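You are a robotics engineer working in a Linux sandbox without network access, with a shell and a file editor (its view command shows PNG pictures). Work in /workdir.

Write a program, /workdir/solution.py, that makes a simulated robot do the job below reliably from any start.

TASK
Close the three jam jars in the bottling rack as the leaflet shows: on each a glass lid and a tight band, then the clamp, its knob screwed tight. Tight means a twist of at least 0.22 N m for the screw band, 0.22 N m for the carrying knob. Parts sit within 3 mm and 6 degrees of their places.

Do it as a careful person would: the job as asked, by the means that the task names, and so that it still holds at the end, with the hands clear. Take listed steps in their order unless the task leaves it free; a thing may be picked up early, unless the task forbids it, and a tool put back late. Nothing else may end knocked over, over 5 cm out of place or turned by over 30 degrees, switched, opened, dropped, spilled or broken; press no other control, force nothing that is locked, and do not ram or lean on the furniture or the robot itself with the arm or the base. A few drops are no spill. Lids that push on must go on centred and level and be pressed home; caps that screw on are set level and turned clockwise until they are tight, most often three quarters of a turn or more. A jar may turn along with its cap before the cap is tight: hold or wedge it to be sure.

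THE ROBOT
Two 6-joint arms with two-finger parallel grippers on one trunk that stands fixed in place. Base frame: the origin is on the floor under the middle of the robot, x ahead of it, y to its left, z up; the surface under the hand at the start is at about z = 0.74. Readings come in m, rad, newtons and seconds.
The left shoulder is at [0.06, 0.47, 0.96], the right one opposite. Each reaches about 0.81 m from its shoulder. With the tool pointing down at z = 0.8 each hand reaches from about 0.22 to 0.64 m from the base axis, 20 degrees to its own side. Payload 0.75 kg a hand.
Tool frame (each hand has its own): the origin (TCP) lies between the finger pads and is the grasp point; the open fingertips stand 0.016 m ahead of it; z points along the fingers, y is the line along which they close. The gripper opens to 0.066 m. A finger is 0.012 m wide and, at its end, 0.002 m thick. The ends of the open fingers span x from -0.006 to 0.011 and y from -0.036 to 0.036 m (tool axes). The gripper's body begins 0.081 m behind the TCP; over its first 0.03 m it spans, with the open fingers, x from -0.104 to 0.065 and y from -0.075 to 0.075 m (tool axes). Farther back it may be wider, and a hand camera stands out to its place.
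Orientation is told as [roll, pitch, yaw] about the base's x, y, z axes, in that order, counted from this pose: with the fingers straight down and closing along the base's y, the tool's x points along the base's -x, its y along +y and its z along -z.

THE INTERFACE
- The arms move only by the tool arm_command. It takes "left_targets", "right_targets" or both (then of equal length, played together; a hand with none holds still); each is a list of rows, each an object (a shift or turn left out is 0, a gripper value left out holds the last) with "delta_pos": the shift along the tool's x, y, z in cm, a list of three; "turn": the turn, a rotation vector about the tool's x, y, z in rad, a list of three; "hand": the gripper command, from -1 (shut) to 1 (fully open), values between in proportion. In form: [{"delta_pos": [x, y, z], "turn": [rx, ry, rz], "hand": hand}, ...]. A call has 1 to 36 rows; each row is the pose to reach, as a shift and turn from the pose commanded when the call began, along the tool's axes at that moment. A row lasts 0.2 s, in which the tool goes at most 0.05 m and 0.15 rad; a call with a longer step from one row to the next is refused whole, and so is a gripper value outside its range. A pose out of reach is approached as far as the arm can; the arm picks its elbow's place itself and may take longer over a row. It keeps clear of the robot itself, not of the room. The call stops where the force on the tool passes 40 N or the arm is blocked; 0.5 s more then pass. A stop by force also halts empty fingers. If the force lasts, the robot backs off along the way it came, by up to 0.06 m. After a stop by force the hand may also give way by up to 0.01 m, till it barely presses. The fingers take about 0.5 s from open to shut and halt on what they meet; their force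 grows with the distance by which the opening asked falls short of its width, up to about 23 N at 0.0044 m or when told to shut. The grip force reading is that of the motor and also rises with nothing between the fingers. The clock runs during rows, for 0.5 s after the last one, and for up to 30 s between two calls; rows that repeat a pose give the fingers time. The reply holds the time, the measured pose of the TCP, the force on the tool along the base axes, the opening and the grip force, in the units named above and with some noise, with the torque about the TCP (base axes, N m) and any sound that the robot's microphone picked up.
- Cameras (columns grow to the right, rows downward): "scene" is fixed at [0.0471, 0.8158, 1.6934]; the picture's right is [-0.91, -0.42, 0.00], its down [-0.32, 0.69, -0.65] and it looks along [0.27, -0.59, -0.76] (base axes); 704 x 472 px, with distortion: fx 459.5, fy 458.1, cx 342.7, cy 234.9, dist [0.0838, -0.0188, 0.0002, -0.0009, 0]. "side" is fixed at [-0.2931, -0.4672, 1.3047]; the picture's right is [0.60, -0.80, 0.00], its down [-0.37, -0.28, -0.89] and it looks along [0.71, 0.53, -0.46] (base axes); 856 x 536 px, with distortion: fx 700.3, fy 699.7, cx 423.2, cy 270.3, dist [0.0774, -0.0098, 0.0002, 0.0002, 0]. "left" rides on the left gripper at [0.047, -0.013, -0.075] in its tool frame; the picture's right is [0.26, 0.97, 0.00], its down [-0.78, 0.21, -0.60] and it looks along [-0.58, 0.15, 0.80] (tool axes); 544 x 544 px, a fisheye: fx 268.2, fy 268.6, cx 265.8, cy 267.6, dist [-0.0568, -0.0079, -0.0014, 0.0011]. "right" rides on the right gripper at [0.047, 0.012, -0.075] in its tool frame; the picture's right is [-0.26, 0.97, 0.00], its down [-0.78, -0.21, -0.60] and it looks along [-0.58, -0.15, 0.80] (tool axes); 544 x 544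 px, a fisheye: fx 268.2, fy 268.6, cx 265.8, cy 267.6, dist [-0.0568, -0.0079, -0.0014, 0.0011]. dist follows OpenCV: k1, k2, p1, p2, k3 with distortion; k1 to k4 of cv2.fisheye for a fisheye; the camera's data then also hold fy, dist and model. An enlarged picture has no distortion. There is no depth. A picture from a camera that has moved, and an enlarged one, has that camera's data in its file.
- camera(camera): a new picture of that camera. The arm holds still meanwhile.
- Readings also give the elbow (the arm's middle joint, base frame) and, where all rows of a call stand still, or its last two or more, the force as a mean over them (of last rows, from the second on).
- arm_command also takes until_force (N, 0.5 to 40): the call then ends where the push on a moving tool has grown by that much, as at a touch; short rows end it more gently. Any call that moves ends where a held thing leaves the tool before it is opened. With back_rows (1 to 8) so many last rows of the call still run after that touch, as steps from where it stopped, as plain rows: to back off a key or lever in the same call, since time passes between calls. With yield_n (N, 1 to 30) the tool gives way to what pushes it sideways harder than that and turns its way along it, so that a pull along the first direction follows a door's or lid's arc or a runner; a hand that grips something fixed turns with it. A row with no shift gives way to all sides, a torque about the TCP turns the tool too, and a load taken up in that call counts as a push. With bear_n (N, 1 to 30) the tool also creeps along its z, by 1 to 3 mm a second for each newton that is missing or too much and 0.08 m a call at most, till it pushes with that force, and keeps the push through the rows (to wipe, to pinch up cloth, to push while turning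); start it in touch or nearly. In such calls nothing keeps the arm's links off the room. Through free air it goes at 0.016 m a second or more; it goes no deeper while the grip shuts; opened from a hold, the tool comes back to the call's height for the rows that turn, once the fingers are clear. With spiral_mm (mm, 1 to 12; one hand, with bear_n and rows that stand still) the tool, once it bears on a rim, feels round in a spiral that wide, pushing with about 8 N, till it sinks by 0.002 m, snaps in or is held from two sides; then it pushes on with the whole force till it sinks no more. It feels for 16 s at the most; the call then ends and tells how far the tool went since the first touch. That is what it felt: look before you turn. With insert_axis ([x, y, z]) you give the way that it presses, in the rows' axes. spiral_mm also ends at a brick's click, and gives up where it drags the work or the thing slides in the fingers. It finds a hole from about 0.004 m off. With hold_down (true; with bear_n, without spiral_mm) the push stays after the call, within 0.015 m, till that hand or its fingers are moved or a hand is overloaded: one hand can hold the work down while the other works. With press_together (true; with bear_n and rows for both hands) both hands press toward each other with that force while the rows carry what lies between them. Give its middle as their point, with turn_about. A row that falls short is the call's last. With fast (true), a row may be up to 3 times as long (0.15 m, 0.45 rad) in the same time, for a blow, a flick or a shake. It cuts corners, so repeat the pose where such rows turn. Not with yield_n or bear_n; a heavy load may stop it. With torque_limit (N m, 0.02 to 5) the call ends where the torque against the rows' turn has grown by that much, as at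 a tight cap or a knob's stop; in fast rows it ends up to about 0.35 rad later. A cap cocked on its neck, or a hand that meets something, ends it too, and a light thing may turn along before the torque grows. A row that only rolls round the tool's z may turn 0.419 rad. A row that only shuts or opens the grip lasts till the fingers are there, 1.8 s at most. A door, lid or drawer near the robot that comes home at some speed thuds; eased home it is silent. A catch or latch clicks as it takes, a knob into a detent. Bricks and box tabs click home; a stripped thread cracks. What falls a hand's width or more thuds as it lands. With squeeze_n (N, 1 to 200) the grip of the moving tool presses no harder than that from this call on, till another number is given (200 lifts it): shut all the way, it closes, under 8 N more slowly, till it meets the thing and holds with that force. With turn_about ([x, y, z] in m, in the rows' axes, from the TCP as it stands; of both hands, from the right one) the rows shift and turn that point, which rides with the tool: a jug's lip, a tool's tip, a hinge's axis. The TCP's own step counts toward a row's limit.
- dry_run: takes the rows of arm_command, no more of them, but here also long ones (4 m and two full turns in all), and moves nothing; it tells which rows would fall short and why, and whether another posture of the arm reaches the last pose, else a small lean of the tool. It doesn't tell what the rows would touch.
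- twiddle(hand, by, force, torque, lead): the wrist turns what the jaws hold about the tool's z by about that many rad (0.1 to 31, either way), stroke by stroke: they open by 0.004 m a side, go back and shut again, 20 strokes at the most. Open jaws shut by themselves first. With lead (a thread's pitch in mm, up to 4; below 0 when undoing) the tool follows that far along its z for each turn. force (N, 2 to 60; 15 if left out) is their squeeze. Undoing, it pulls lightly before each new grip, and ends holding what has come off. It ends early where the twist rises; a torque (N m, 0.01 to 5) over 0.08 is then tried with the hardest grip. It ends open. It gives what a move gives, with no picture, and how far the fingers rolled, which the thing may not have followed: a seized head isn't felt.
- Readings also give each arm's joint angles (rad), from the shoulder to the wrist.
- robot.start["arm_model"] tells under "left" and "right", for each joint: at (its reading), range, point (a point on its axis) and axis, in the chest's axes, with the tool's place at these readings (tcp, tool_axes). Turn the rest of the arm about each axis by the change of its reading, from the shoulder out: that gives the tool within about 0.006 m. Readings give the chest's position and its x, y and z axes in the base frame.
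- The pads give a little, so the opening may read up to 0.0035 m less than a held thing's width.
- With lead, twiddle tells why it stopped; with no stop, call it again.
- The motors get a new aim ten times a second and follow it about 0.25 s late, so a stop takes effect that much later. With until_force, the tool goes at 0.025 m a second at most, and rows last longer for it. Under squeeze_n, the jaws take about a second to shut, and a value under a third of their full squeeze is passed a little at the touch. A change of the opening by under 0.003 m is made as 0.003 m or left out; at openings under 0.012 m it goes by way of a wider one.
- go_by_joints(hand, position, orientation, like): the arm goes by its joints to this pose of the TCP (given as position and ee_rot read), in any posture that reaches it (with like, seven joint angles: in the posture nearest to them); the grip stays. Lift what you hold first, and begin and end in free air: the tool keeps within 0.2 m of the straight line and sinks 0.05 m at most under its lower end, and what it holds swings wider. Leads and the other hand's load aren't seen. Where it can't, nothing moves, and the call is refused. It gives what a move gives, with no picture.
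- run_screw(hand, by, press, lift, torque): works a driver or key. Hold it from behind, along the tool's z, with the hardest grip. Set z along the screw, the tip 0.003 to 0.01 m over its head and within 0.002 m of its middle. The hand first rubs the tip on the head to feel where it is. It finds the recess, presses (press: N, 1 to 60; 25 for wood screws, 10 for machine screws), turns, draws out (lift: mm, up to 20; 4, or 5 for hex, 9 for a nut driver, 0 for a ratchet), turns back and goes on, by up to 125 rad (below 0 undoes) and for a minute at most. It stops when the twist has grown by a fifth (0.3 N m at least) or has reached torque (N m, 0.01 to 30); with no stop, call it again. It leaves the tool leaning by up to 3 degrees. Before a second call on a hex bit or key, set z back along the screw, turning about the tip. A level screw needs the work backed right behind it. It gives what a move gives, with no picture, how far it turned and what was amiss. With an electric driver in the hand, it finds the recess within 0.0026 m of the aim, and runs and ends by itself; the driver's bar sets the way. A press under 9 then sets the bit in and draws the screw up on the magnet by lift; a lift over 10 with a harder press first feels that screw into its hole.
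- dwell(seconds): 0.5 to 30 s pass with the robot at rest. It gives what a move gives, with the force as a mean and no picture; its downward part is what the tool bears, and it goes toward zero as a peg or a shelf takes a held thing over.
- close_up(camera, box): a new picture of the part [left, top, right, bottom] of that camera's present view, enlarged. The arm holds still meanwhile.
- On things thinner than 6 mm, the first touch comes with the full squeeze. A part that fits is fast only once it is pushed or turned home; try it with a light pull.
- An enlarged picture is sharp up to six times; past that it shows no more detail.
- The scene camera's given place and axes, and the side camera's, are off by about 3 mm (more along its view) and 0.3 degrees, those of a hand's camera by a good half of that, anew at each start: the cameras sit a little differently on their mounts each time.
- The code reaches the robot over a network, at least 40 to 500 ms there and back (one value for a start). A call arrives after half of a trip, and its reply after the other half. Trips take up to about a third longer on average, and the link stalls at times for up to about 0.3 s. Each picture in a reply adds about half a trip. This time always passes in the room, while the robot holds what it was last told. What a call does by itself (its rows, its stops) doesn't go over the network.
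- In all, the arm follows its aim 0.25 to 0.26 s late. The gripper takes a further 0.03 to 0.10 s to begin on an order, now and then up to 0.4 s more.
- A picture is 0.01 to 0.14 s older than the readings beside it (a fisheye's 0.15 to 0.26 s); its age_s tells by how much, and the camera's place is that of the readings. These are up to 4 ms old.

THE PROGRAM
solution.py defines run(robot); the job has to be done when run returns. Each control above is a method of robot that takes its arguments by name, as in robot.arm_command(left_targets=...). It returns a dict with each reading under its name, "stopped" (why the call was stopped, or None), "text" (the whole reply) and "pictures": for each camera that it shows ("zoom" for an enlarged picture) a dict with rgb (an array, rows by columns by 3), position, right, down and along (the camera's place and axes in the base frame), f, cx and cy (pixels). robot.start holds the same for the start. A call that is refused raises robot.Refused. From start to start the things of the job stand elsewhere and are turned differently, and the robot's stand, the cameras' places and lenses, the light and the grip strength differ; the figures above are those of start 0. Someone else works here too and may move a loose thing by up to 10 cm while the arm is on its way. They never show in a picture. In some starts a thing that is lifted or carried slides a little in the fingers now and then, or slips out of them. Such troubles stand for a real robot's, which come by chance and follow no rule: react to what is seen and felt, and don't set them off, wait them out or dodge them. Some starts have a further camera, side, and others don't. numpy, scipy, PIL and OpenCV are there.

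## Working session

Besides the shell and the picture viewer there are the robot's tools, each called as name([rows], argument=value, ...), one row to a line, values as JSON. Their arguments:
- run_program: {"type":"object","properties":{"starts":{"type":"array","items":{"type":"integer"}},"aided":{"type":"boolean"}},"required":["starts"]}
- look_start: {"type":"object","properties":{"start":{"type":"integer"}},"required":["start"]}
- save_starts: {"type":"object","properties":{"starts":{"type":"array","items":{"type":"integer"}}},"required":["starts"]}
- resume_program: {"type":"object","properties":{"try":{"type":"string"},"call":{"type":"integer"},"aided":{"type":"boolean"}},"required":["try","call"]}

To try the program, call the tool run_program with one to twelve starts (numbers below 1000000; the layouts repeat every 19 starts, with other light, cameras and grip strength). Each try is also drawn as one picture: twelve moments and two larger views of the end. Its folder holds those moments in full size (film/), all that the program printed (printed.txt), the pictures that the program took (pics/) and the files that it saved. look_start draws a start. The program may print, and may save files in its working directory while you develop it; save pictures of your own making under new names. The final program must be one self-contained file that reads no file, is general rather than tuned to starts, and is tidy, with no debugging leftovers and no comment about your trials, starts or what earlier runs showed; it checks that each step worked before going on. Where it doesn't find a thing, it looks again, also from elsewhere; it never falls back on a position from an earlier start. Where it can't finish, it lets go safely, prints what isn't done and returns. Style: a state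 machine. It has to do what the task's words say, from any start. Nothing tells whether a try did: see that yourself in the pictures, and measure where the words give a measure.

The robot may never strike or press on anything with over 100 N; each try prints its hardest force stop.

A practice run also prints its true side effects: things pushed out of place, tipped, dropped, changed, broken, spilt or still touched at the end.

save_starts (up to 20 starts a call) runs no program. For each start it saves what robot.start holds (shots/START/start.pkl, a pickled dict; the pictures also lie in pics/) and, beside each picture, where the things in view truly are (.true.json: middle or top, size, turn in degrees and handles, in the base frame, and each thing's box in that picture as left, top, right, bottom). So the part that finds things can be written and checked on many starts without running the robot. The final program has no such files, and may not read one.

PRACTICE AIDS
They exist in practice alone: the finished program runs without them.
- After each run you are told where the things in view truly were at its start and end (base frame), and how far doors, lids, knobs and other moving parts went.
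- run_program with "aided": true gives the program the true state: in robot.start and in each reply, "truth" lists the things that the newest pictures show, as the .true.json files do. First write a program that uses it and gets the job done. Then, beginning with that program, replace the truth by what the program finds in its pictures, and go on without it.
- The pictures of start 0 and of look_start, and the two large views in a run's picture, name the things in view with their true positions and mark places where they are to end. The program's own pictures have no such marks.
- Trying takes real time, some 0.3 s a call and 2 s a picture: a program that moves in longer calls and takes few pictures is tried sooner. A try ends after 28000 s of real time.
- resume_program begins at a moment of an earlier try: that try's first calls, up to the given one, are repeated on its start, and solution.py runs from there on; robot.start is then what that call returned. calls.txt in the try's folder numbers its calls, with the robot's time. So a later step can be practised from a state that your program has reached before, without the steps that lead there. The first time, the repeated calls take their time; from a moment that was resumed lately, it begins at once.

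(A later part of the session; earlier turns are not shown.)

```bash
cd /workdir && cat src/j_job.py
```

```text
# ---------------------------------------------------------------- what is known about the table

class Seat:
    """Where a part belongs, in the rack's frame: over a centre, at one height when set down and another when tight.

    patience counts down with every new attempt at it.
    """

    def __init__(self, shape, centre, height, tight_height=None):
        self.shape = shape
        self.T = pose(p=np.r_[centre, height] * MM)
        self.tight_height = tight_height and tight_height * MM
        self.patience = 36
        self.vacate()

    def vacate(self):
        self.part, self.turned, self.tight = None, 0, False

    @property
    def done(self):
        return self.part is not None and (self.tight or self.tight_height is None)

    def turn_to(self, height):
        """The turn, in rad, that screws the part down to a height."""
        return 2 * np.pi * (self.T[2, 3] - max(height, self.tight_height)) / self.shape.pitch

    @property
    def turn_left(self):
        return self.turn_to(self.tight_height) - self.turned

    def screw(self, angle):
        self.turned += angle
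        self.part.T = nudged(self.part.T, -angle * np.array([0, 0, self.shape.pitch / (2 * np.pi), 0, 0, 1]))


class Bench:
    """The board, the rack, its seats in the leaflet's order, and the parts that still lie about."""

    def __init__(self, calibration):
        self.marks = calibration.marks
        sockets = sorted(SOCKETS, key=lambda centre: -self.rack.T[0, :2] @ centre)
        self.seats = [Seat(shape, centre, *heights)
                      for shape, *heights in ((JAR, 10), (LID, 78.3), (BAND, 80, 74.8)) for centre in sockets]
        self.seats += [Seat(CLAMP, (0, 0), 95.5), Seat(KNOB, (0, 0), 119, 111.5)]
        self.loose, self.failed_tools = [], []

    @property
    def board(self):
        return self.marks[BOARD]

    @property
    def rack(self):
        return self.marks[RACK]

    def seated(self, seat):
        return seat.part.moved(self.rack.T)

    def mounted(self):
        """The parts that are in place for good, in the rack's frame."""
        return [seat.part for seat in self.seats if seat.done]

    def unmounted(self):
        return [self.seated(seat) for seat in self.seats if seat.part and not seat.done] + self.loose

    def things(self):
        return [self.rack] + [part.moved(self.rack.T) for part in self.mounted()] + self.unmounted()

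    def beside(self, point):
        """The rack, and all parts but those right at, over or under a point."""
        return [thing for thing in self.things()
                if thing.shape is RACK or norm((thing.middle - point)[:2]) > 12 * MM]

    def terrain(self, point, without=None):
        return Terrain(self.board, [thing for thing in self.beside(point) if thing is not without], self.failed_tools)

    def find_all(self, views):
        for shape in (JAR, BAND, CLAMP, KNOB, LID):
            wanted = sum(seat.shape is shape for seat in self.seats)
            self.loose += find_parts(shape, wanted, views, self.board, self.things())

    def find_for(self, seat, views):
        heights = sorted({10 * MM, 32 * MM, seat.T[2, 3]})
        return find_anyhow(seat.shape, views, self.board, self.rack, self.things(), heights)

    def measure(self, view, thing, shift, turn, spin, R=None):
        """The thing where the view shows it, or None; it may be off by about so many millimetres and degrees."""
        own = thing.T[:3, :3]
        basis = np.vstack([freedom(np.multiply(shift, MM), np.multiply(turn, DEG) * np.array([1, 1, R is not None]),
                                   own if R is None else R),
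                           freedom(0, [0, 0, spin * DEG * bool(thing.shape.period)], own)])
        fit = search([view], [thing], basis, thing.middle, self.beside(thing.middle))
        note('  measure n%d q%.2f x%.1f' % (fit.count, fit.quality, fit.x @ fit.x), fit.x @ basis, fit.found)  # dev
        record('measure', shape=thing.shape.name, T=fit.found.T, T0=thing.T)  # dev
        return fit.found if fit.found.merit > thing.shape.enough else None

    def route(self, hands, seat):
        """The loose part that is easiest to bring to a seat, and the first transfer on its way."""
        parts = [thing for thing in self.loose if thing.shape is seat.shape]
        best, T = (np.inf, None, parts[0]), self.rack.T @ seat.T
        for leeway, changes, part in itertools.product(range(2), range(3), parts):
            if best[0] > changes * (CHANGE_COST + 0.4) + 100 * leeway:
                source = Place(seat.shape, part.T, self.terrain(part.middle), leeway=leeway)
                goal = Place(seat.shape, T, self.terrain(T[:3, 3], part), seat.shape.turns, is_seat=True)
                options = [(*route, part) for route in routes(hands, source, goal, self.board, changes)]
                best = min([best, *options], key=lambda option: option[0])
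        note(' route', best[2], best[0], *([best[1].text, best[1].target.T[:3, 3]] if best[1] else []))  # dev
        return best[2], best[1]


# ---------------------------------------------------------------- the job

class State(enum.Enum):
    LOCATE = enum.auto()
    SURVEY = enum.auto()
    CHOOSE = enum.auto()
    SEARCH = enum.auto()
    APPROACH = enum.auto()
    GRASP = enum.auto()
    CARRY = enum.auto()
    ALIGN = enum.auto()
    LOWER = enum.auto()
    INSPECT = enum.auto()
    ENGAGE = enum.auto()
    TWIST = enum.auto()
    VERIFY = enum.auto()
    RECOVER = enum.auto()
    FINISH = enum.auto()
    END = enum.auto()


class Job:
    """The state machine: each state is the method of that name, which returns the next state.

    seat: the step in hand; aim: the tool pose that is being tried; last_seen: about where a part is that
    the bench has no track of; tries: the setbacks since the last choice.
    """
    MOST_TRIES = 9

    def __init__(self, robot):
        self.robot = robot
        self.calibration = Calibration()
        self.hands = [Hand(robot, side, self.calibration) for side in ('right', 'left')]
        self.hand = self.hands[0]
        self.bench, self.lookouts = None, {}
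        self.seat = self.part = self.transfer = self.aim = self.stroke = self.last_seen = None
        self.located = self.surveyed = False
        self.tries = 0

    def run(self):
        state = State.LOCATE
        while state is not State.END:
            note(state.name, 't=%.0f' % self.robot.clock, '#%d' % self.robot.n)  # dev
            self.robot.checkpoint(self, state)  # dev
            try:
                state = getattr(self, state.name.lower())()
            except (Setback, self.robot.Refused) as trouble:
                print(f'{state.name.lower()}: {trouble}')
                note('!!! SETBACK', trouble)  # dev
                self.tries += 1
                state = State.RECOVER if self.tries < self.MOST_TRIES else State.FINISH
        undone = [seat.shape.name for seat in self.bench.seats if not seat.done] if self.bench else ['everything']
        print('not done: ' + ', '.join(undone) if undone else 'the jars are closed and clamped')

    def use(self, hand):
        for other in self.hands:
            if other is not hand and not other.parked:
                other.park()
        self.hand = hand

    def look(self, *cover):
        """A picture from the hand in use; the rack must be in it wherever it is expected."""
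        for _ in range(2):
            view, lacks_rack = self.hand.look(self.bench.mounted(), [*self.bench.unmounted(), *cover])
            if not lacks_rack:
                return view
            self.calibration.loosen(1)
        self.located = False
        raise Setback('the rack is not where it was')

    def look_around(self, hand, centre, radius, count):
        """Pictures of a region, each from a new place."""
        self.use(hand)
        interest, views = self.lookouts[hand].interest(centre, radius), []
        for _ in range(count):
            hand.travel(self.lookouts[hand].next_pose(interest), FULL_OPENING)
            views.append(self.look())
        return views

    def views_of(self, point, *cover):
        """Yields a picture from where the hand is and, if more are asked for, pictures of a point from other places."""
        yield self.look(*cover)
        for _ in range(3):
            yield from self.look_around(self.hand, point, 0.05, 1)

    def check_hold(self):
        """Makes sure that the part is still in the fingers; returns whether it can be seen how it sits there."""
        hand, measure = self.hand, self.bench.measure
        hand.check_grip()
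        view = self.look()
        held, R = hand.held.moved(hand.tool), hand.tool[:3, :3]
        seen = measure(view, held, [2, 1, 2], [2, 4, 2], 1, R)
        if not seen or seen.merit < 0.88 * held.merit:
            pivot = apply(held.T, UP * self.transfer.grip.height)
            guesses = [held.turned(rot(R[:, 1] * angle * DEG), pivot) for angle in range(-48, 49, 16)]
            other = clearest(measure(view, guess, [4, 1, 4], [4, 9, 4], 10, R) for guess in guesses)
            if not seen or other and other.merit / seen.merit > 1.03 + 0.5 * norm(gap(seen.T, other.T)[3:]):
                seen = other
        if seen:
            hand.held = seen.moved(inv(hand.tool))
        return bool(seen)

    def release(self):
        """Opens the fingers gently and draws them up."""
        hand = self.hand
        hand.grip(hand.arm.opening + 6 * MM)
        hand.held = None
        hand.grip(hand.arm.opening + 8 * MM)
        hand.move(raised(hand.tool, 20 * MM), 7 * MM)
        hand.move(raised(hand.tool, 25 * MM), 12 * MM)

    def free_hand(self):
        """Lets go, after lowering anything that is still held onto whatever lies beneath it."""
        hand = self.hand
        if hand.held:
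            held = hand.held.moved(hand.tool)
            self.last_seen = held.middle
            if not hand.has_dropped:
                points = np.vstack([held.corners(), apply(hand.tool, hand_points(hand.arm.opening))])
                ground = Terrain(self.bench.board, self.bench.things(), []).heights(points)[:, 0]
                with contextlib.suppress(Setback):
                    hand.move(raised(hand.tool, (ground - points[:, 2]).max()), 8 * MM)
        if hand.held or not hand.parked:
            self.release()

    def locate(self):
        """Finds the board and the rack in the fixed cameras, moving the arms about till they are out of the way."""
        cameras = [name for name in ('scene', 'side') if name in self.robot.start['pictures']]
        mounted, yaw = (self.bench.mounted(), heading(self.bench.rack.T[:, 0])) if self.bench else ([], 0)
        finds = []
        for outward in (45, -20, 12):
            if not any(rack.sure for _, rack in finds):
                for hand in self.hands:
                    hand.park(outward * DEG)
                for name in cameras:
                    finds += find_rack(View(self.robot.camera(camera=name)['pictures'][name]), mounted, yaw)
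        if not finds:
            raise Setback('the rack is not in sight')
        self.calibration.place(*max(finds, key=lambda find: sum(thing.merit for thing in find)))
        note(*self.calibration.marks.values())  # dev
        self.bench, self.located = self.bench or Bench(self.calibration), True
        return State.CARRY if self.hand.held else State.CHOOSE if self.surveyed else State.SURVEY

    def survey(self):
        """Lets each hand take its bearings on the rack, and finds the loose parts."""
        views = []
        for hand in self.hands:
            self.lookouts[hand] = Lookout(hand, self.bench.board)
            side = self.bench.board.middle + [0, np.sign(hand.chain.shoulder[1]) * 0.24, 0]
            views += self.look_around(hand, self.bench.rack.middle, 0.15, 3)[1:]
            views += self.look_around(hand, side, 0.27, 5)
            self.bench.board.T = slide_board(views, self.bench.board, self.bench.rack).T
            note(self.bench.board, self.bench.rack)  # dev
        self.bench.find_all(views)
        self.surveyed = True
        return State.CHOOSE

    def choose(self):
        """Takes up the next step of the leaflet, and picks the part and the grasp for it."""
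        self.seat = seat = next((seat for seat in self.bench.seats if not seat.done), None)
        if seat is None or seat.patience <= 0:
            return State.FINISH
        seat.patience -= 1
        self.tries, self.aim, self.stroke = 0, None, None
        if seat.part:
            return State.ENGAGE
        if self.last_seen is not None or not any(thing.shape is seat.shape for thing in self.bench.loose):
            return State.SEARCH
        self.part, self.transfer = self.bench.route(self.hands, seat)
        if not self.transfer:
            self.lose_track()
            raise Setback(f'no hand can get at the {seat.shape.name}')
        return State.APPROACH

    def lose_track(self):
        self.last_seen = self.part.middle
        self.bench.loose.remove(self.part)

    def keep_track(self, part):
        self.last_seen = None
        self.bench.loose.append(part)

    def search(self):
        """Looks for a missing part, first about where it was last seen, then all over the table."""
        shape, views = self.seat.shape, []
        regions = [] if self.last_seen is None else [(self.last_seen, 0.13, 3)]
        regions += [(self.bench.board.middle + [0, y, 0], 0.27, 5) for y in (0.2, -0.2)]
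        self.last_seen = None
        for centre, radius, count in regions:
            hand = min(self.hands, key=lambda hand: norm(hand.chain.shoulder - centre))
            views += self.look_around(hand, centre, radius, count)
            part = self.bench.find_for(self.seat, views)
            if part.sure:
                break
            self.seat.patience -= 2
        if part.merit < 0.85 * shape.enough:
            raise Setback(f'a {shape.name} is not to be seen')
        self.keep_track(part)
        return State.CHOOSE

    def approach(self):
        """Goes over the part and looks whether it still lies there."""
        hand, grasp, part = self.transfer.hand, self.transfer.grasp, self.part
        self.use(hand)
        self.aim = part.T @ grasp
        hand.travel(raised(self.aim, part.over(self.aim) + 25 * MM), self.transfer.grip.opening)
        seen = self.bench.measure(self.look(), part, 2.5, 4, 4)
        self.lose_track()
        if not seen:
            raise Setback(f'the {part.shape.name} is not where it was')
        self.part = seen = seen.levelled(5 * DEG)
        change = gap(self.aim, seen.T @ grasp)
        if norm(change[3:]) > 8 * DEG:
            self.keep_track(seen)
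            raise Setback(f'the {part.shape.name} lies otherwise than it seemed')
        self.aim = seen.T @ grasp if hand.slack(seen.T @ grasp) > -0.03 else shifted(self.aim, change[:3])
        return State.GRASP

    def grasp(self):
        """Lowers the open fingers around the part, shuts them and lifts it."""
        hand, grip, tool, name = self.hand, self.transfer.grip, self.aim, self.part.shape.name
        way_out, clear = unit(UP - tool[:3, 1] * tool[2, 1]), self.part.over(tool) + 4 * MM
        hand.move(shifted(tool, way_out * (clear + 10 * MM)), learn=0.6)
        hand.move(shifted(tool, way_out * clear), learn=0.6)
        hand.settle(shifted(tool, way_out * clear), TIPS, 2, 3)
        hand.move(raised(tool, MM))
        note('  down', apply(hand.tool, TIPS) - apply(tool, TIPS), hand.arm.force * MM)  # dev
        hand.settle(tool, TIPS, 1.3, 1.5)
        if norm(apply(hand.tool, TIPS) - apply(tool, TIPS)) > 4 * MM:
            raise Setback(f'the fingers do not get down to the {name}')
        hand.grip(0)
        note('  shut', hand.arm.opening / MM, apply(hand.tool, TIPS) - apply(tool, TIPS), self.part)  # dev
        if not -11 * MM < hand.arm.opening - grip.width < 2 * MM:
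            raise Setback(f'the fingers have missed the {name}')
        hand.held, hand.held_width = self.part.moved(inv(hand.tool)), hand.arm.opening
        hand.held.T[1, 3] -= apply(hand.held.T, UP * grip.height)[1]
        hand.move(raised(hand.tool, 30 * MM), 10 * MM)
        self.aim = None
        self.check_hold()
        return State.CARRY

    def tool_at(self, height):
        """The tool's pose when the part that it holds is so high over where it is to go."""
        return raised(self.bench.rack.T @ self.transfer.landing, height) @ inv(self.hand.held.T)

    def offset(self, height=0):
        """How far the foot of the held part is from being so high over where it is to go."""
        return ((self.hand.tool - self.tool_at(height)) @ self.hand.held.T)[:3, 3]

    def carry(self):
        """Carries the part over its place or, if it cannot be put there as it is held, over free ground."""
        hand, transfer = self.hand, self.transfer
        cost, T = transfer.target.best_turn(hand, transfer.grip.opening)
        if cost == np.inf or self.tries > 2:
            terrain = Terrain(self.bench.board, self.bench.things(), self.bench.failed_tools)
            stations = sum(way_stations(hand.held.shape, self.bench.board, terrain), [])
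            transfer.target = min(stations, key=lambda station: station.best_turn(hand, transfer.grip.opening)[0])
            cost, T = transfer.target.best_turn(hand, transfer.grip.opening)
        note('  place cost', cost, T[:3, 3])  # dev
        transfer.landing = inv(self.bench.rack.T) @ T
        self.aim = self.tool_at(0)
        hand.travel(hand.aloft(self.aim))
        seen = self.check_hold()
        if norm(gap(self.aim, self.tool_at(0))[3:]) > 8 * DEG or transfer.target.is_seat and not seen:
            raise Setback(f'the {hand.held.shape.name} has turned in the fingers')
        return State.ALIGN

    def align(self):
        """Lines the part up by sight, just over its place."""
        hand, target = self.hand, self.transfer.target
        hand.move(self.tool_at(target.entry + 24 * MM), 20 * MM)
        hand.move(self.tool_at(target.entry + 14 * MM), learn=0.6)
        self.check_hold()
        hand.move(self.tool_at(target.entry + 5 * MM), learn=0.6)
        for _ in range(3 * target.is_seat):
            hand.settle(self.tool_at(target.entry + 5 * MM), hand.held.T[:3, 3], 0.7, 3)
            self.check_hold()
            note('  hover', self.offset())  # dev
            if norm(self.offset()[:2]) < MM:
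                break
        return State.LOWER

    def lower(self):
        """Sets the part down, trying first whether a deep seat takes it in, and lets go."""
        hand, target, shape = self.hand, self.transfer.target, self.hand.held.shape
        for height in [target.entry - 9 * MM] * (target.entry > 0.02) + [shape.slides * target.is_seat]:
            hand.move(self.tool_at(height), 4 * MM)
            note('  down', self.offset(height), hand.arm.force * MM)  # dev
            if self.offset(height)[2] > 1.2 * MM:
                hand.move(self.tool_at(height - min(self.offset(height)[2], 4 * MM)), 2 * MM)
            self.calibration.loosen(0.1 * target.is_seat)
            self.check_hold()
            note('  down', self.offset(height), hand.arm.force * MM)  # dev
            if self.offset(height)[2] > 4 * MM and target.is_seat:
                raise Setback(f'the {shape.name} does not go down on its seat')
        part = hand.held.moved(hand.tool).levelled(30 * DEG)
        self.release()
        self.aim, self.last_seen = None, part.middle
        if target.is_seat:
            return State.INSPECT
        if not target.falls_to:
            part.T[2, 3] = target.T[2, 3]
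            self.keep_track(part)
        return State.CHOOSE

    def inspect(self):
        """Sees whether the part that has just left the fingers sits on its seat."""
        seat, shape, measure = self.seat, self.seat.shape, self.bench.measure
        expected = Thing(shape, self.bench.rack.T @ self.transfer.landing)
        for view in self.views_of(expected.middle, expected):
            expected.T = self.bench.rack.T @ self.transfer.landing
            seen = measure(view, expected, 2, 3, 5) or clearest(
                measure(view, expected.moved(pose(p=UP * height)), 6, 12, 15) for height in (4 * MM, shape.entry))
            if seen:
                break
        else:
            raise Setback(f'the {shape.name} is not on its seat')
        off = gap(expected.T, seen.T)
        note('  seated', off[:3], tilt(seen.T) / DEG, off[5] / DEG)  # dev
        if norm(off[:3]) > 4 * MM or tilt(seen.T) > 7 * DEG or (shape is CLAMP and abs(off[5]) > 3.5 * DEG):
            self.keep_track(seen)
            raise Setback(f'the {shape.name} sits badly')
        seat.part, self.last_seen = Thing(shape, self.transfer.landing), None
        return State.CHOOSE

    def sight(self, most_views=1):
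        """Sees where the part that is being screwed down is now; returns its height in the rack, or None."""
        seat, bench = self.seat, self.bench
        self.calibration.loosen(0.2)
        for view in itertools.islice(self.views_of(bench.seated(seat).middle), most_views):
            seen = bench.measure(view, bench.seated(seat), [1.2, 1.2, 2], 2, 14)
            if seen:
                T = inv(bench.rack.T) @ seen.T
                seat.part.T = nudged(seat.part.T, gap(seat.part.T, T) * [0.6, 0.6, 0.6, 0, 0, 0.6])
                return T[2, 3]
        return None

    def wrench(self, spin, height=0):
        """The tool's pose around the part that is being screwed down."""
        return raised(self.stroke.tool(self.bench.seated(self.seat), spin), height)

    def engage(self):
        """Puts the open fingers around a band or the knob."""
        part = self.bench.seated(self.seat)
        self.stroke = stroke = Stroke(self.hands, part, self.bench.terrain(part.middle))
        if not stroke.worth:
            raise Setback(f'no hand can turn the {part.shape.name}')
        hand = stroke.hand
        note(' stroke', hand.side, stroke.lean / DEG, *((np.array([stroke.start, stroke.end]) - heading(hand.chain.shoulder - part.middle)) / DEG))  # dev
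        self.use(hand)
        self.aim = self.wrench(stroke.end)
        hand.travel(self.wrench(stroke.end, 30 * MM), stroke.opening)
        self.sight()
        hand.move(self.wrench(stroke.end, 17 * MM), learn=0.6)
        hand.settle(self.wrench(stroke.end, 17 * MM), TIPS, 1.5, 3)
        hand.move(self.wrench(stroke.end))
        return State.TWIST

    def sweep(self, end, **options):
        """Swings the hand round the part to a heading; clockwise, it takes the part along and sinks with the thread."""
        hand, start = self.hand, self.stroke.spin
        pitch = self.seat.shape.pitch * (end < start)
        spins = np.linspace(start, end, int(abs(end - start) / (7 * DEG)) + 2)[1:]
        tools = [self.wrench(spin, (spin - start) / (2 * np.pi) * pitch) for spin in spins]
        if not hand.arm.follow(hand.joints_for(tools), **options):
            end += wrap(heading(hand.tool[:, 0]) - end)
            self.stroke.stops += 1
        self.stroke.spin = end
        if pitch:
            self.seat.screw(start - end)
        if hand.arm.hindered or self.stroke.stops > 12:
            raise Setback(f'the {hand.side} arm is held up')

    def twist(self):
        """One stroke: swings back, grips, and turns clockwise till the stroke ends or the part resists."""
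        hand, seat, stroke = self.hand, self.seat, self.stroke
        while stroke.spin < stroke.start:
            self.sweep(stroke.start, learn=0.3)
        if stroke.count % 3 == 0:
            self.sight()
        stroke.count += 1
        hand.settle(self.wrench(stroke.spin), TIPS, 1.6, 2.5)
        hand.grip(0)
        stroke.resistance, wary = 0, stroke.twist > 0.15
        while stroke.resistance < 3 and stroke.spin > stroke.end + DEG:
            if abs(hand.arm.opening + 1.5 * MM - stroke.grip.width) > 3.5 * MM:
                raise Setback(f'the fingers do not sit on the {seat.shape.name}')
            step = 5 * DEG if wary else max(seat.turn_left - 70 * DEG, 14 * DEG)
            self.sweep(max(stroke.spin - step, stroke.end))
            stroke.feel(hand.arm.moment[2])
            wary |= stroke.twist > 0.15
            note('  turn %d: %.0f w%.1f Mz %.2f %.2f lag %.1f' % (stroke.count, seat.turned / DEG, hand.arm.opening / MM, hand.arm.moment[2], stroke.twist, wrap(heading(hand.tool[:, 0]) - stroke.spin) / DEG), hand.arm.force * MM, apply(hand.tool, TIPS) - apply(self.wrench(stroke.spin), TIPS), self.bench.seated(seat))  # dev
        hand.grip(stroke.opening)
        stroke.resisted = stroke.resisted + stroke.resistance // 3 if stroke.resistance >= 3 else 0
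        return State.VERIFY if stroke.resisted >= 2 or seat.turn_left < -3 * np.pi else State.TWIST

    def verify(self):
        """Sees how far the part has run down its thread; it is tight if it is all the way down and has resisted."""
        seat, resisted = self.seat, self.stroke.resisted > 0
        self.hand.move(raised(self.hand.tool, 25 * MM), 7 * MM)
        height = self.sight(4) or resisted and seat.part.T[2, 3]
        note('  height', height and (height - seat.tight_height) / MM)  # dev
        if not height:
            self.last_seen = self.bench.seated(seat).middle
            seat.vacate()
            raise Setback(f'the {seat.shape.name} is no longer on its seat')
        if height > seat.T[2, 3] - 1.5 * MM and (resisted or seat.turn_left < 0):
            self.keep_track(self.bench.seated(seat))
            seat.vacate()
            raise Setback(f'the {seat.shape.name} has not caught its thread')
        seat.turned = min(seat.turned, seat.turn_to(height - 2 * MM))
        seat.tight = resisted and height < seat.tight_height + 2.5 * MM
        return State.CHOOSE

    def recover(self):
        """After a setback: goes on with what the hand holds, or frees it and goes on from what is known."""
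        hand = self.hand
        if self.aim is not None:
            self.bench.failed_tools.append(self.aim)
        self.aim = None
        self.calibration.loosen(0.4)
        if not hand.held or hand.has_dropped or self.tries > 5:
            self.free_hand()
        if not self.located:
            return State.LOCATE
        if hand.held:
            return State.CARRY
        if self.stroke and self.stroke.count and self.seat.part:
            return State.VERIFY
        return State.CHOOSE if self.surveyed else State.SURVEY

    def finish(self):
        """Lets go and takes the hands clear, whether or not the job is done."""
        for step in (self.free_hand, *(hand.park for hand in self.hands)):
            try:
                step()
            except (Setback, self.robot.Refused) as trouble:
                print(f'finish: {trouble}')
        return State.END


def run(robot):
    Job(robot).run()
```

```bash
cd /workdir && cat src/h_finding.py
```

```text
# ---------------------------------------------------------------- finding things on the table

ON_SIDE = rot_y(90 * DEG) @ rot_z(30 * DEG)
CELL = 2 * MM
TABLE_GRID = np.stack(np.meshgrid(np.arange(0.16, 0.86, CELL), np.arange(-0.56, 0.56, CELL), [TABLE_Z],
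                                  indexing='ij'), axis=-1)[:, :, 0]


def beyond(board, points):
    """How far points lie outside the board, along its length and along its width."""
    return np.abs(apply(inv(board.T), points)[..., :2]) - BOARD_HALF * MM


def clarity(eye, points):
    """How well, from 0 to 1, a hand's camera shows points of the table: near and from above is best."""
    rays = eye[:3, 3] - points
    distance = norm(rays, axis=-1)
    return (np.minimum(0.32 / distance, 1) * rays[..., 2] / distance) ** 2


def clearest(things):
    return max(filter(None, things), key=lambda thing: thing.merit, default=None)


def ring_mean(image, radii):
    steps = np.arange(-radii[1] // 2, radii[1] // 2 + 1) * CELL / MM
    distance = np.hypot(*np.meshgrid(steps, steps))
    kernel = ((distance >= radii[0]) & (distance <= radii[1])).astype(np.float32)
    return cv2.filter2D(image.astype(np.float32), -1, kernel / kernel.sum())


def likely_spots(shape, views, board, known, count, lift=None):
    """Places where the views show the shape's colours, best first, as (point, strength).

    With a lift it may lie so high over the ground and anyhow, so that only its main colour is asked for.
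    """
    points = TABLE_GRID + UP * (shape.level + (lift or 0))
    if board:
        points[..., 2] += BOARD.height * np.clip(1.3 - beyond(board, points).max(axis=-1) / 0.02, 0, 1)
    total, weight = np.zeros(points.shape[:2]), 0.5
    coarse = points[1::3, 1::3]
    for view in views:
        seen = view.sees(coarse.reshape(-1, 3), known).reshape(coarse.shape[:2])
        seen = cv2.resize(seen.astype(np.float32), total.shape[::-1]) > 0.99
        cues = colour_cues(view.sample(view.project(points))) * seen[..., None]
        score, usable = 1.0, seen
        for colour, more, less, usual in shape.contrasts if lift is None else shape.contrasts[:1]:
            shares = [ring_mean(seen, ring) for ring in (more, less)]
            means = [ring_mean(cues[..., colour], ring) / (share + 1e-3) for ring, share in zip((more, less), shares)]
            score = np.minimum(score, np.tanh((means[0] - means[1]) / usual))
            usable = usable & (shares[0] > 0.8) & (shares[1] > 0.4)
        worth = usable * (2 * clarity(view.T, points) if view.fisheye else 1)
        total, weight = total + worth * score, weight + worth
    total /= weight
    if board:
        total[(beyond(board, points) > [0.08, 0.2]).any(axis=-1)] = -1
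    spots = []
    for _ in range(count):
        best = np.unravel_index(np.argmax(total), total.shape)
        spots.append((points[best], total[best]))
        total[norm(points - points[best], axis=-1) < 0.03] = -1
    return [(point, strength) for point, strength in spots if strength > 0.1]


def grounded(shape, R, spot, ground):
    """The pose, turned by R, in which a shape touches the ground under a spot."""
    lowest = min((solid.corners @ R[2]).min() for solid in shape.solids)
    return pose(R, [*(spot - R[:, 2] * shape.level)[:2], ground - lowest])


def resting_poses(shape, spot, board):
    """The ways in which a shape may rest at a spot: flat, tilted on the board's edge, or on its side."""
    outside = beyond(board, spot)
    grounds = [TABLE_Z + BOARD.height] * int(outside.max() < 0.008) + [TABLE_Z] * int(outside.max() > 0.005)
    spins = [rot_z(a) for a in np.arange(0, shape.period or 0.1, 30 * DEG)]
    spin = 10 * DEG if shape.period else 0
    shift = 2 * MM + shape.height / 20
    for ground, S in itertools.product(grounds, spins):
        yield grounded(shape, S, spot, ground), freedom([shift, shift, 0.5 * MM], [0, 0, spin])
    for axis in np.flatnonzero((outside > -0.008) & (outside.max() < 0.025 + shape.level)):
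        outward = board.T[:3, axis] * np.sign(board.T[:3, axis] @ (spot - board.T[:3, 3]))
        for angle, S in itertools.product((15, 33, 50), spins):
            R = rot(np.cross(UP, outward) * angle * DEG) @ S
            yield grounded(shape, R, spot, TABLE_Z), freedom([shift, shift, 1.5 * MM], [6 * DEG, 6 * DEG, spin])
    for ground, angle in itertools.product(grounds * shape.topples, np.arange(12) * 30 * DEG):
        R = rot_z(angle) @ ON_SIDE
        yield grounded(shape, R, spot, ground), freedom([shift, shift, 1.5 * MM], [4 * DEG, 4 * DEG, 10 * DEG])


def fallen_poses(shape, spot):
    """All the attitudes in which a shape may have come down on or against something at a spot."""
    turns = np.array([9, 9, 10 * bool(shape.period)]) * DEG
    for angle, spin in itertools.product(np.arange(0, 181, 30) * DEG, np.arange(0, shape.period or 0.1, 30 * DEG)):
        for turn in polygon(angle, 0, max(1, round(12 * np.sin(angle)))):
            T = grounded(shape, rot(turn) @ rot_z(spin), spot, spot[2] - shape.level)
            yield T, np.vstack([freedom([5 * MM, 5 * MM, 3.5 * MM], 0), freedom(0, turns, T[:3, :3])])


def identify(shape, spot, poses, views, known, breadth=1):
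    """The shape in the pose that best explains the views, at a spot or, with more breadth, farther around it."""
    around = spot + polygon(0.025, 0, 8)
    clearness = [view.sees(around, known).mean() ** 2 / norm(view.T[:3, 3] - spot) for view in views]
    chosen = [views[i] for i in np.argsort(clearness)[::-1][:3] if clearness[i] > 0.4 * max(clearness)]
    options = [Thing(shape, pose(p=spot))]
    for T, basis in poses if chosen else ():
        thing = Thing(shape, T)
        options.append(search(chosen, [thing], basis * np.repeat([breadth, 1], 3), thing.middle, known, breadth).found)
        options[-1].merit -= 0.02 * (tilt(T) > 0.1)
    return clearest(options)


def find_parts(shape, wanted, views, board, known):
    """Up to so many things of a shape that the views show, besides the known ones."""
    found = []
    for spot, strength in likely_spots(shape, views, board, known, 14):
        others = known + found
        sure = sum(thing.sure for thing in found)
        if sure < wanted and all(norm(other.middle - spot) > 0.035 for other in others):
            poses = list(resting_poses(shape, spot, board))
            thing = identify(shape, spot, poses, views, others)
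            if strength > 0.4 and thing.merit > 0.4 * shape.enough and not thing.sure:
                thing = clearest([thing, identify(shape, spot, poses, views, others, 2)])
            note('  cand', shape.name, spot, '%.2f %.2f' % (strength, thing.merit), thing)  # dev
            if thing.merit > shape.enough and all(norm(other.middle - thing.middle) > 0.03 for other in others):
                found.append(thing)
    return sorted(found, key=lambda thing: -thing.merit)[:wanted]


def right_way_up(thing, views, known):
    """The thing as it is or turned over, whichever the views bear out better."""
    other = thing.turned(rot(thing.T[:3, 0] * np.pi), thing.middle)
    other = identify(thing.shape, thing.middle, [(other.T, freedom(2 * MM, 3 * DEG))], views, known)
    note('  either', thing.merit, thing, other.merit, other)  # dev
    views = [view for view in views if view.sees(thing.middle[None], known).all()]
    return max(thing, other, key=lambda way: way.merit * 0.7 ** sum(way.shape.belies(view, way.T) for view in views))


def find_anyhow(shape, views, board, rack, known, heights):
    """The likeliest further thing of a shape, even if it has fallen: to the ground, or to heights in the rack."""
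    best = clearest([Thing(shape, np.eye(4)), *find_parts(shape, 1, views, board, known)])
    for lift in (0, *heights):
        spots = [spot for spot, _ in ([] if best.sure else likely_spots(shape, views, board, known, 8, lift))
                 if all(norm((other.middle - spot)[:2]) > 0.03 for other in known if other.shape is shape)
                 and (not lift or norm((rack.middle - spot)[:2]) < 0.11)]
        for spot in spots[:2]:
            if not best.sure:
                best = clearest([best, identify(shape, spot, fallen_poses(shape, spot), views, known)])
                note('  fallen', shape.name, spot, best.merit / shape.enough, best)  # dev
    return right_way_up(best, views, known)


def slide_board(views, board, rack):
    """The board, moved along its length to where the views show its ends."""
    guesses = [board.moved(pose(p=board.T[:3, 0] * shift)) for shift in np.arange(-90, 91, 6) * MM]
    basis = freedom([3 * MM, 3 * MM, 0], [0, 0, 0.4 * DEG])
    return clearest(Fit(views, [guess], basis, guess.middle, [rack]).found for guess in guesses)


def find_rack(view, mounted, yaw):
    """Yields the board and the rack, at about that yaw, if a fixed camera shows it with what is mounted on it."""
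    for spot, _ in likely_spots(RACK, [view], None, [], 1):
        poses = shifted(spun(yaw + np.arange(-45, 61, 15) * DEG), [*spot[:2], TABLE_Z + BOARD.height])
        groups = [[Thing(RACK, T)] + [thing.moved(T) for thing in mounted] for T in poses]
        basis = freedom([0.012, 0.012, 0], [0, 0, 7 * DEG])
        rack = clearest(search([view], things, basis, spot).found for things in groups)
        note('rack', rack.merit)  # dev
        if rack.merit > RACK.enough:
            board = Thing(BOARD, pose(rot_z(90 * DEG), [*spot[:2], TABLE_Z]))
            board = search([view], [board], freedom([0.04, 0.04, 0], [0, 0, 4 * DEG]), spot, [rack], tries=12).found
            yield slide_board([view], board, rack), rack
```

```bash
cd /workdir && cat src/g_hand.py src/f_calibration.py src/e_arm.py
```

```text
# ---------------------------------------------------------------- a hand, in true coordinates

class Setback(Exception):
    """A step did not work out."""


class Hand:
    """An arm with its gripper and camera. held is the thing in the fingers, with its pose in the tool frame."""
    STRIDES = np.array([0.06, 0.06, 0.08, 0.1, 0.1, 0.12])

    def __init__(self, robot, side, calibration):
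        self.robot, self.side, self.calibration = robot, side, calibration
        self.arm = Arm(robot, side)
        self.chain = self.arm.chain
        self.lens = View(robot.start['pictures'][side])
        self.nominal_mount = inv(self.arm.reading) @ self.lens.T
        self.held, self.held_width, self.parked = None, 0, False

    @property
    def load(self):
        return 2.0 if self.held and self.held.shape is JAR else 0.0

    @property
    def tool(self):
        return self.true_pose(self.arm.reading)

    @property
    def eye(self):
        return self.tool @ self.calibration.mount(self.side, self.nominal_mount)

    @property
    def has_dropped(self):
        return self.held and self.arm.opening < self.held_width - 10 * MM

    def check_grip(self):
        if self.has_dropped:
            raise Setback(f'the {self.held.shape.name} has slipped out of the fingers')

    def true_pose(self, reading):
        return self.calibration.tool(self.arm, reading, self.load)

    def reading_for(self, T):
        """The reading for a pose, or for one close to it that is within reach and clear of the counter.

        A load is kept beside the counter's top, never under or over it.
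        """
        if self.calibration.marks:
            points = [apply(T, hand_points(self.arm.opening))]
            points += [self.held.moved(T).corners() * [1, 1, 0] + UP * OVERHANG_Z] if self.held else []
            T = shifted(T, [0, np.clip(-counter_room(self.calibration.marks[BOARD], np.vstack(points)), 0, 0.035), 0])
        return self.chain.within_reach(self.calibration.reading(self.arm, T, self.load))

    def joints_for(self, tools):
        return [self.chain.joints(self.reading_for(T)) for T in tools]

    def slack(self, tools):
        return self.chain.slack(self.calibration.rough_joints(self.arm, tools))

    def riders(self):
        back = inv(self.eye) @ self.tool
        return [(back @ T, solid) for T, solid in hand_solids(self.arm.opening)]

    def look(self, mounted, others):
        """A picture at its true pose, and whether the rack is missing from it."""
        view = View(self.robot.camera(camera=self.side)['pictures'][self.side])
        self.arm.reading = view.T @ inv(self.nominal_mount)
        self.arm.q = self.chain.joints(self.arm.reading)
        view.riders = self.riders()
        before = self.tool  # dev
        cover = others + [self.held.moved(self.tool)] if self.held else others
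        lacks_rack = self.calibration.register(self, view, mounted, cover)
        note(' look #%d' % self.robot.n, gap(before, self.tool), view.debug)  # dev
        self.robot.note('view', T=view.T, tool=self.tool, side=self.side, w=self.arm.opening, tag=self.robot.n, held=self.held and (self.held.shape.name, self.held.T), rack=self.calibration.marks[RACK].T, board=self.calibration.marks[BOARD].T, mounted=[(t.shape.name, t.T) for t in mounted], others=[(t.shape.name, t.T) for t in cover])  # dev
        return view, lacks_rack

    def persist(self, plan, **options):
        """Goes through the poses that plan gives, anew after a stop that only the joints' friction has caused."""
        patience = 15
        while patience > 0:
            before = self.arm.q
            if self.arm.follow(self.joints_for(plan()), **options):
                return
            self.check_grip()
            patience -= 1 if np.abs(self.arm.q - before).max() > 0.012 else 5
            if self.arm.hindered or self.arm.force[2] > 25:
                break
        raise Setback(f'the {self.side} arm is held up')

    def move(self, T, step=5 * MM, learn=0):
        """Goes straight to a pose."""
        self.persist(lambda: line(self.tool, T, step), learn=learn)

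    def settle(self, T, point, sideways, vertical):
        """Brings a point of the tool to where it is at the pose, within so many millimetres."""
        self.arm.trim(self.reading_for(T), point, np.r_[sideways, sideways, vertical, [25 * sideways] * 3] * MM)
        note('  settle', apply(self.tool, point) - apply(T, point), '#%d' % self.robot.n)  # dev

    def grip(self, opening):
        """Shuts or opens the fingers; when they let go under strain, the motors take a new aim of their own."""
        strain = np.abs(self.arm.q - self.chain.joints(self.arm.command))[3:].max()
        self.arm.send([self.arm.command], opening)
        self.arm.in_doubt |= opening > 0 and strain > 0.02

    def aloft(self, T):
        """The pose raised till fingers, camera and load are above everything on the table."""
        corners = [solid.corners for solid in CAMERA_AND_WRIST] + [box([0], [-0.04, 0.04], [FINGER_TIP])]
        corners += [self.held.corners()] if self.held else []
        return raised(T, max(SAFE_HEIGHT - apply(T, np.vstack(corners))[:, 2].min(), 0))

    def way_to(self, T):
        """Poses that lead up, across, and down to a pose."""
        start, end = (self.chain.drawn_in(self.reading_for(self.aloft(at))) for at in (self.tool, T))
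        a, b = self.chain.joints(start), self.chain.joints(end)
        steps = np.linspace(a, b, int(np.max(np.abs(b - a) / self.STRIDES)) + 2)[1:]
        across = [self.aloft(self.true_pose(self.chain.pose(q))) for q in steps]
        return line(self.tool, self.true_pose(start), 25 * MM) + across + line(self.true_pose(end), T, 20 * MM) + [T]

    def travel(self, T, opening=None):
        self.parked = False
        self.persist(lambda: self.way_to(T), opening=opening)

    def park(self, outward=12 * DEG):
        """Rests the hand in front of its shoulder, swung outward by so much."""
        waist = rot_z(outward * np.sign(self.chain.shoulder[1]))
        self.travel(pose(waist @ TOOL_DOWN, self.chain.shoulder + waist @ [0.22, 0, 0.07]))
        self.parked = True


# ---------------------------------------------------------------- where the hands truly are

class Calibration:
    """A Kalman filter over the errors of both arms and over the places of board and rack.

    Every hand picture that shows the board or the rack corrects it. The state x is in standard deviations;
    each arm has six numbers for each of: its joints, its base, its sag, what only holds nearby, its camera's mount.
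    """
    ARM = {'left': slice(0, 30), 'right': slice(30, 60)}
    PLACE = {BOARD: slice(60, 63), RACK: slice(63, 66)}
    PLACE_FREEDOM = freedom([5 * MM, 5 * MM, 0], [0, 0, 0.7 * DEG])
    JOINT_ERROR, BASE_ERROR = 0.04, 5 * MM
    MOUNT_FREEDOM = freedom(2 * MM, 0.005)

    def __init__(self):
        self.marks = {}
        self.x, self.P = np.zeros(66), np.eye(66)
        self.last = {}

    def effects(self, chain, q, load):
        """The tool's twist per unit of each of an arm's errors."""
        T, axes, points = chain.frames(q)
        J = chain.jacobian(q)
        weights = [(8, points[1:3].mean(axis=0)), (7.5, points[2:4].mean(axis=0)),
                   (7, apply(T, [-0.015, 0, -0.11])), (load, T[:3, 3])]
        torques = [sum(w * np.cross(UP, at - points[j]) @ axes[j] for w, at in weights[np.clip(j - 1, 0, 2):])
                   for j in range(6)]
        base = np.eye(6)
        base[:3, 3:] = np.cross(np.eye(3), T[:3, 3] - chain.shoulder).T
        sag = J * torques * [0, 0.005, 0.01, 0.03, 0.03, 0.1]
        return np.hstack([J * self.JOINT_ERROR, base @ freedom(self.BASE_ERROR, 0.01), sag, freedom(0.5 * MM, 0.002)])

    def tool(self, arm, reading, load=0):
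        """The true pose of the tool that reads so."""
        errors = self.x[self.ARM[arm.side]][:24]
        return nudged(reading, self.effects(arm.chain, arm.chain.joints(reading), load) @ errors)

    def reading(self, arm, tool, load=0):
        """The reading at which the tool truly has this pose."""
        reading = tool
        for _ in range(4):
            reading = nudged(reading, gap(self.tool(arm, reading, load), tool))
        return reading

    def rough_joints(self, arm, tools):
        """About the joint readings for many poses at once."""
        x = self.x[self.ARM[arm.side]]
        return arm.chain.joints(shifted(tools, -x[6:9] * self.BASE_ERROR)) - x[:6] * self.JOINT_ERROR

    def mount(self, side, nominal):
        return nudged(nominal, self.x[self.ARM[side]][24:] @ self.MOUNT_FREEDOM)

    def place(self, board, rack):
        self.marks.update({BOARD: board, RACK: rack})
        self.loosen(1.5)

    def loosen(self, share):
        """Allows for the rack having been pushed, and the board a little with it."""
        self.P[60:, 60:] += np.diag(share * np.array([0.3, 0.3, 0.2, 1, 1, 3])) ** 2

    def forget_nearby(self, arm):
        way = norm(arm.q - self.last.get(arm.side, arm.q))
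        self.last[arm.side] = arm.q
        keep = np.ones(len(self.x))
        keep[self.ARM[arm.side]][18:24] = 0.9 * np.exp(-way / 0.5)
        self.x, self.P = self.x * keep, self.P * np.outer(keep, keep) + np.diag(1 - keep ** 2)

    def register(self, hand, view, mounted, others):
        """Learns from a hand picture and gives it its true pose; returns whether the rack is missing from it."""
        self.forget_nearby(hand.arm)
        missing = False
        for shape in (RACK, BOARD):
            rack = self.marks[RACK]
            groups = {RACK: [rack] + [thing.moved(rack.T) for thing in mounted], BOARD: [self.marks[BOARD]]}
            cover = others + groups[RACK] * (shape is BOARD)
            tool, view.T, centre = hand.tool, hand.eye, self.marks[shape].T[:3, 3]
            G = np.zeros((6, len(self.x)))
            G[:, self.PLACE[shape]] = self.PLACE_FREEDOM.T
            G[:, self.ARM[hand.side]] = -np.hstack([
                carried(self.effects(hand.chain, hand.arm.q, hand.load), centre - tool[:3, 3]),
                carried(np.kron(np.eye(2), tool[:3, :3]) @ self.MOUNT_FREEDOM, centre - view.T[:3, 3])])
            root = np.linalg.cholesky(G @ self.P @ G.T + freedom(0.3 * MM, 0.002) ** 2)
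            fit = search([view], groups[shape], root.T, centre, cover, tries=2)
            view.debug = getattr(view, 'debug', '') + ' %s n%d q%.2f x%.0f' % (shape.name, fit.count, fit.quality, fit.x @ fit.x)  # dev
            if fit.count > 25 and fit.quality > shape.enough:
                self.update(np.linalg.solve(root, G), fit)
            elif shape is RACK:
                missing = fit.count > 150 and fit.quality < 0.78 * RACK.enough
        view.T = hand.eye
        return missing

    def update(self, sensitivity, fit):
        gain = self.P @ sensitivity.T
        self.x += gain @ fit.x
        self.P -= gain @ (np.eye(6) - np.linalg.inv(fit.information)) @ gain.T
        for shape, place in self.PLACE.items():
            self.marks[shape].T = nudged(self.marks[shape].T, self.x[place] @ self.PLACE_FREEDOM)
            self.x[place] = 0


# ---------------------------------------------------------------- driving an arm

class Arm:
    """One arm's motors. Poses here are as the motors read them.

    Friction makes each joint rest behind its command, by a lag that depends on the way it last went;
    the lags are learnt while moving and added to the commands.
    """
    USUAL_LAGS = np.array([[2, 48, 17, 2, 3, 2], [-2, 1, -1, -2, -4, -2]]) * 0.001

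    def __init__(self, robot, side):
        self.robot, self.side = robot, side
        self.chain = Chain(robot.start, side)
        self.lags = self.USUAL_LAGS.copy()
        self.in_doubt = True
        self.read(robot.start)
        self.command = self.reading

    def read(self, reply):
        value = {key.removeprefix(self.side + '_'): entry for key, entry in reply.items()}
        self.reading = pose(Rotation.from_euler('xyz', value['ee_rot']).as_matrix() @ TOOL_DOWN, value['position'])
        self.q = self.chain.joints(self.reading)
        self.opening = value['gripper_width']
        self.force, self.moment = np.array(value['contact_force']), np.array(value['moment'])
        self.stopped = reply.get('stopped')
        if self.stopped:
            self.command = self.reading
        self.hindered = any(words in reply.get('text', '') for words in ('out of reach', 'leant on'))
        self.stopped = self.stopped or self.hindered
        self.in_doubt |= bool(self.stopped) or norm(self.force) > 37.5

    def jump(self, T):
        """Goes to a pose by the joints, after which the commanded pose is known exactly."""
        angles = Rotation.from_matrix(T[:3, :3] @ TOOL_DOWN).as_euler('xyz')
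        reply = self.robot.go_by_joints(hand=self.side, position=T[:3, 3].tolist(), orientation=angles.tolist(),
                                        like=np.insert(self.chain.joints(T) * self.chain.senses, 2, 0).tolist())
        self.command, self.in_doubt = T, False
        self.read(reply)
        self.robot.note('cmd', h=self.side, T=self.command)  # dev

    def send(self, commands, opening=None, **options):
        grip = {} if opening is None else {'hand': float(np.clip(2 * opening / FULL_OPENING - 1, -1, 1))}
        for first in range(0, len(commands), 36):
            batch = commands[first:first + 36]
            steps = [inv(self.command) @ T for T in batch]
            rows = [{'delta_pos': (S[:3, 3] * 100).tolist(), 'turn': rotvec(S[:3, :3]).tolist(), **grip} for S in steps]
            reply = self.robot.arm_command(**{self.side + '_targets': rows}, **options)
            self.command = batch[-1]
            self.read(reply)
            self.robot.note('cmd', h=self.side, T=self.command)  # dev
            if self.stopped:
                break

    def follow(self, path, learn=0, jump=False, **options):
        """Moves through a list of joint angles; returns whether it got to the end without a stop."""
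        if self.in_doubt:
            self.jump(self.chain.pose(self.q - self.lags.mean(axis=0)))
            note('   resync', '#%d' % self.robot.n)  # dev
        q, commands = self.q, [self.command]
        lag = q - self.chain.joints(self.command)
        way = np.zeros(6)
        for index, goal in enumerate(path):
            pull = np.clip(np.abs(goal - q) / 0.002, 0, 1)
            way += (np.sign(goal - q) - way) * pull
            lag += (np.where(goal > q, self.lags[1], self.lags[0]) - lag) * pull
            for stage in [goal] if index else [q, goal]:
                commands += line(commands[-1], self.chain.pose(stage - lag), 48 * MM, 0.145)
            q = goal
        if jump:
            self.jump(commands[-1])
        else:
            self.send(commands[1:], **options)
        if not self.stopped:
            self.lags[(way > 0).astype(int), range(6)] += learn * np.abs(way) * np.clip(self.q - q, -0.02, 0.02)
            self.lags = self.USUAL_LAGS + np.clip(self.lags - self.USUAL_LAGS, -0.03, 0.03)
        return not self.stopped

    def trim(self, T, point, tolerances):
        """Corrects the pose about a point of the tool, sparing the sticky shoulder and never pressing down hard."""
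        lags, lowered = self.lags.copy(), 0
        for _ in range(5):
            error = gap(self.reading @ pose(p=point), T @ pose(p=point)) / tolerances
            if norm(error) < 1 or self.hindered:
                return
            lowered -= error[2] * tolerances[2]
            if lowered > 15 * MM:
                break
            J = carried(self.chain.jacobian(self.q), self.reading[:3, :3] @ point) / tolerances[:, None]
            for used in ([1, 0, 1, 1, 1, 1], [1] * 6):
                step = np.linalg.lstsq(J * used, error, rcond=1e-4)[0]
                if norm(J @ step - error) < 0.7:
                    break
            self.follow([self.q + step], learn=0.3, jump=True)
        if norm(error) > 2:
            self.lags = lags
```

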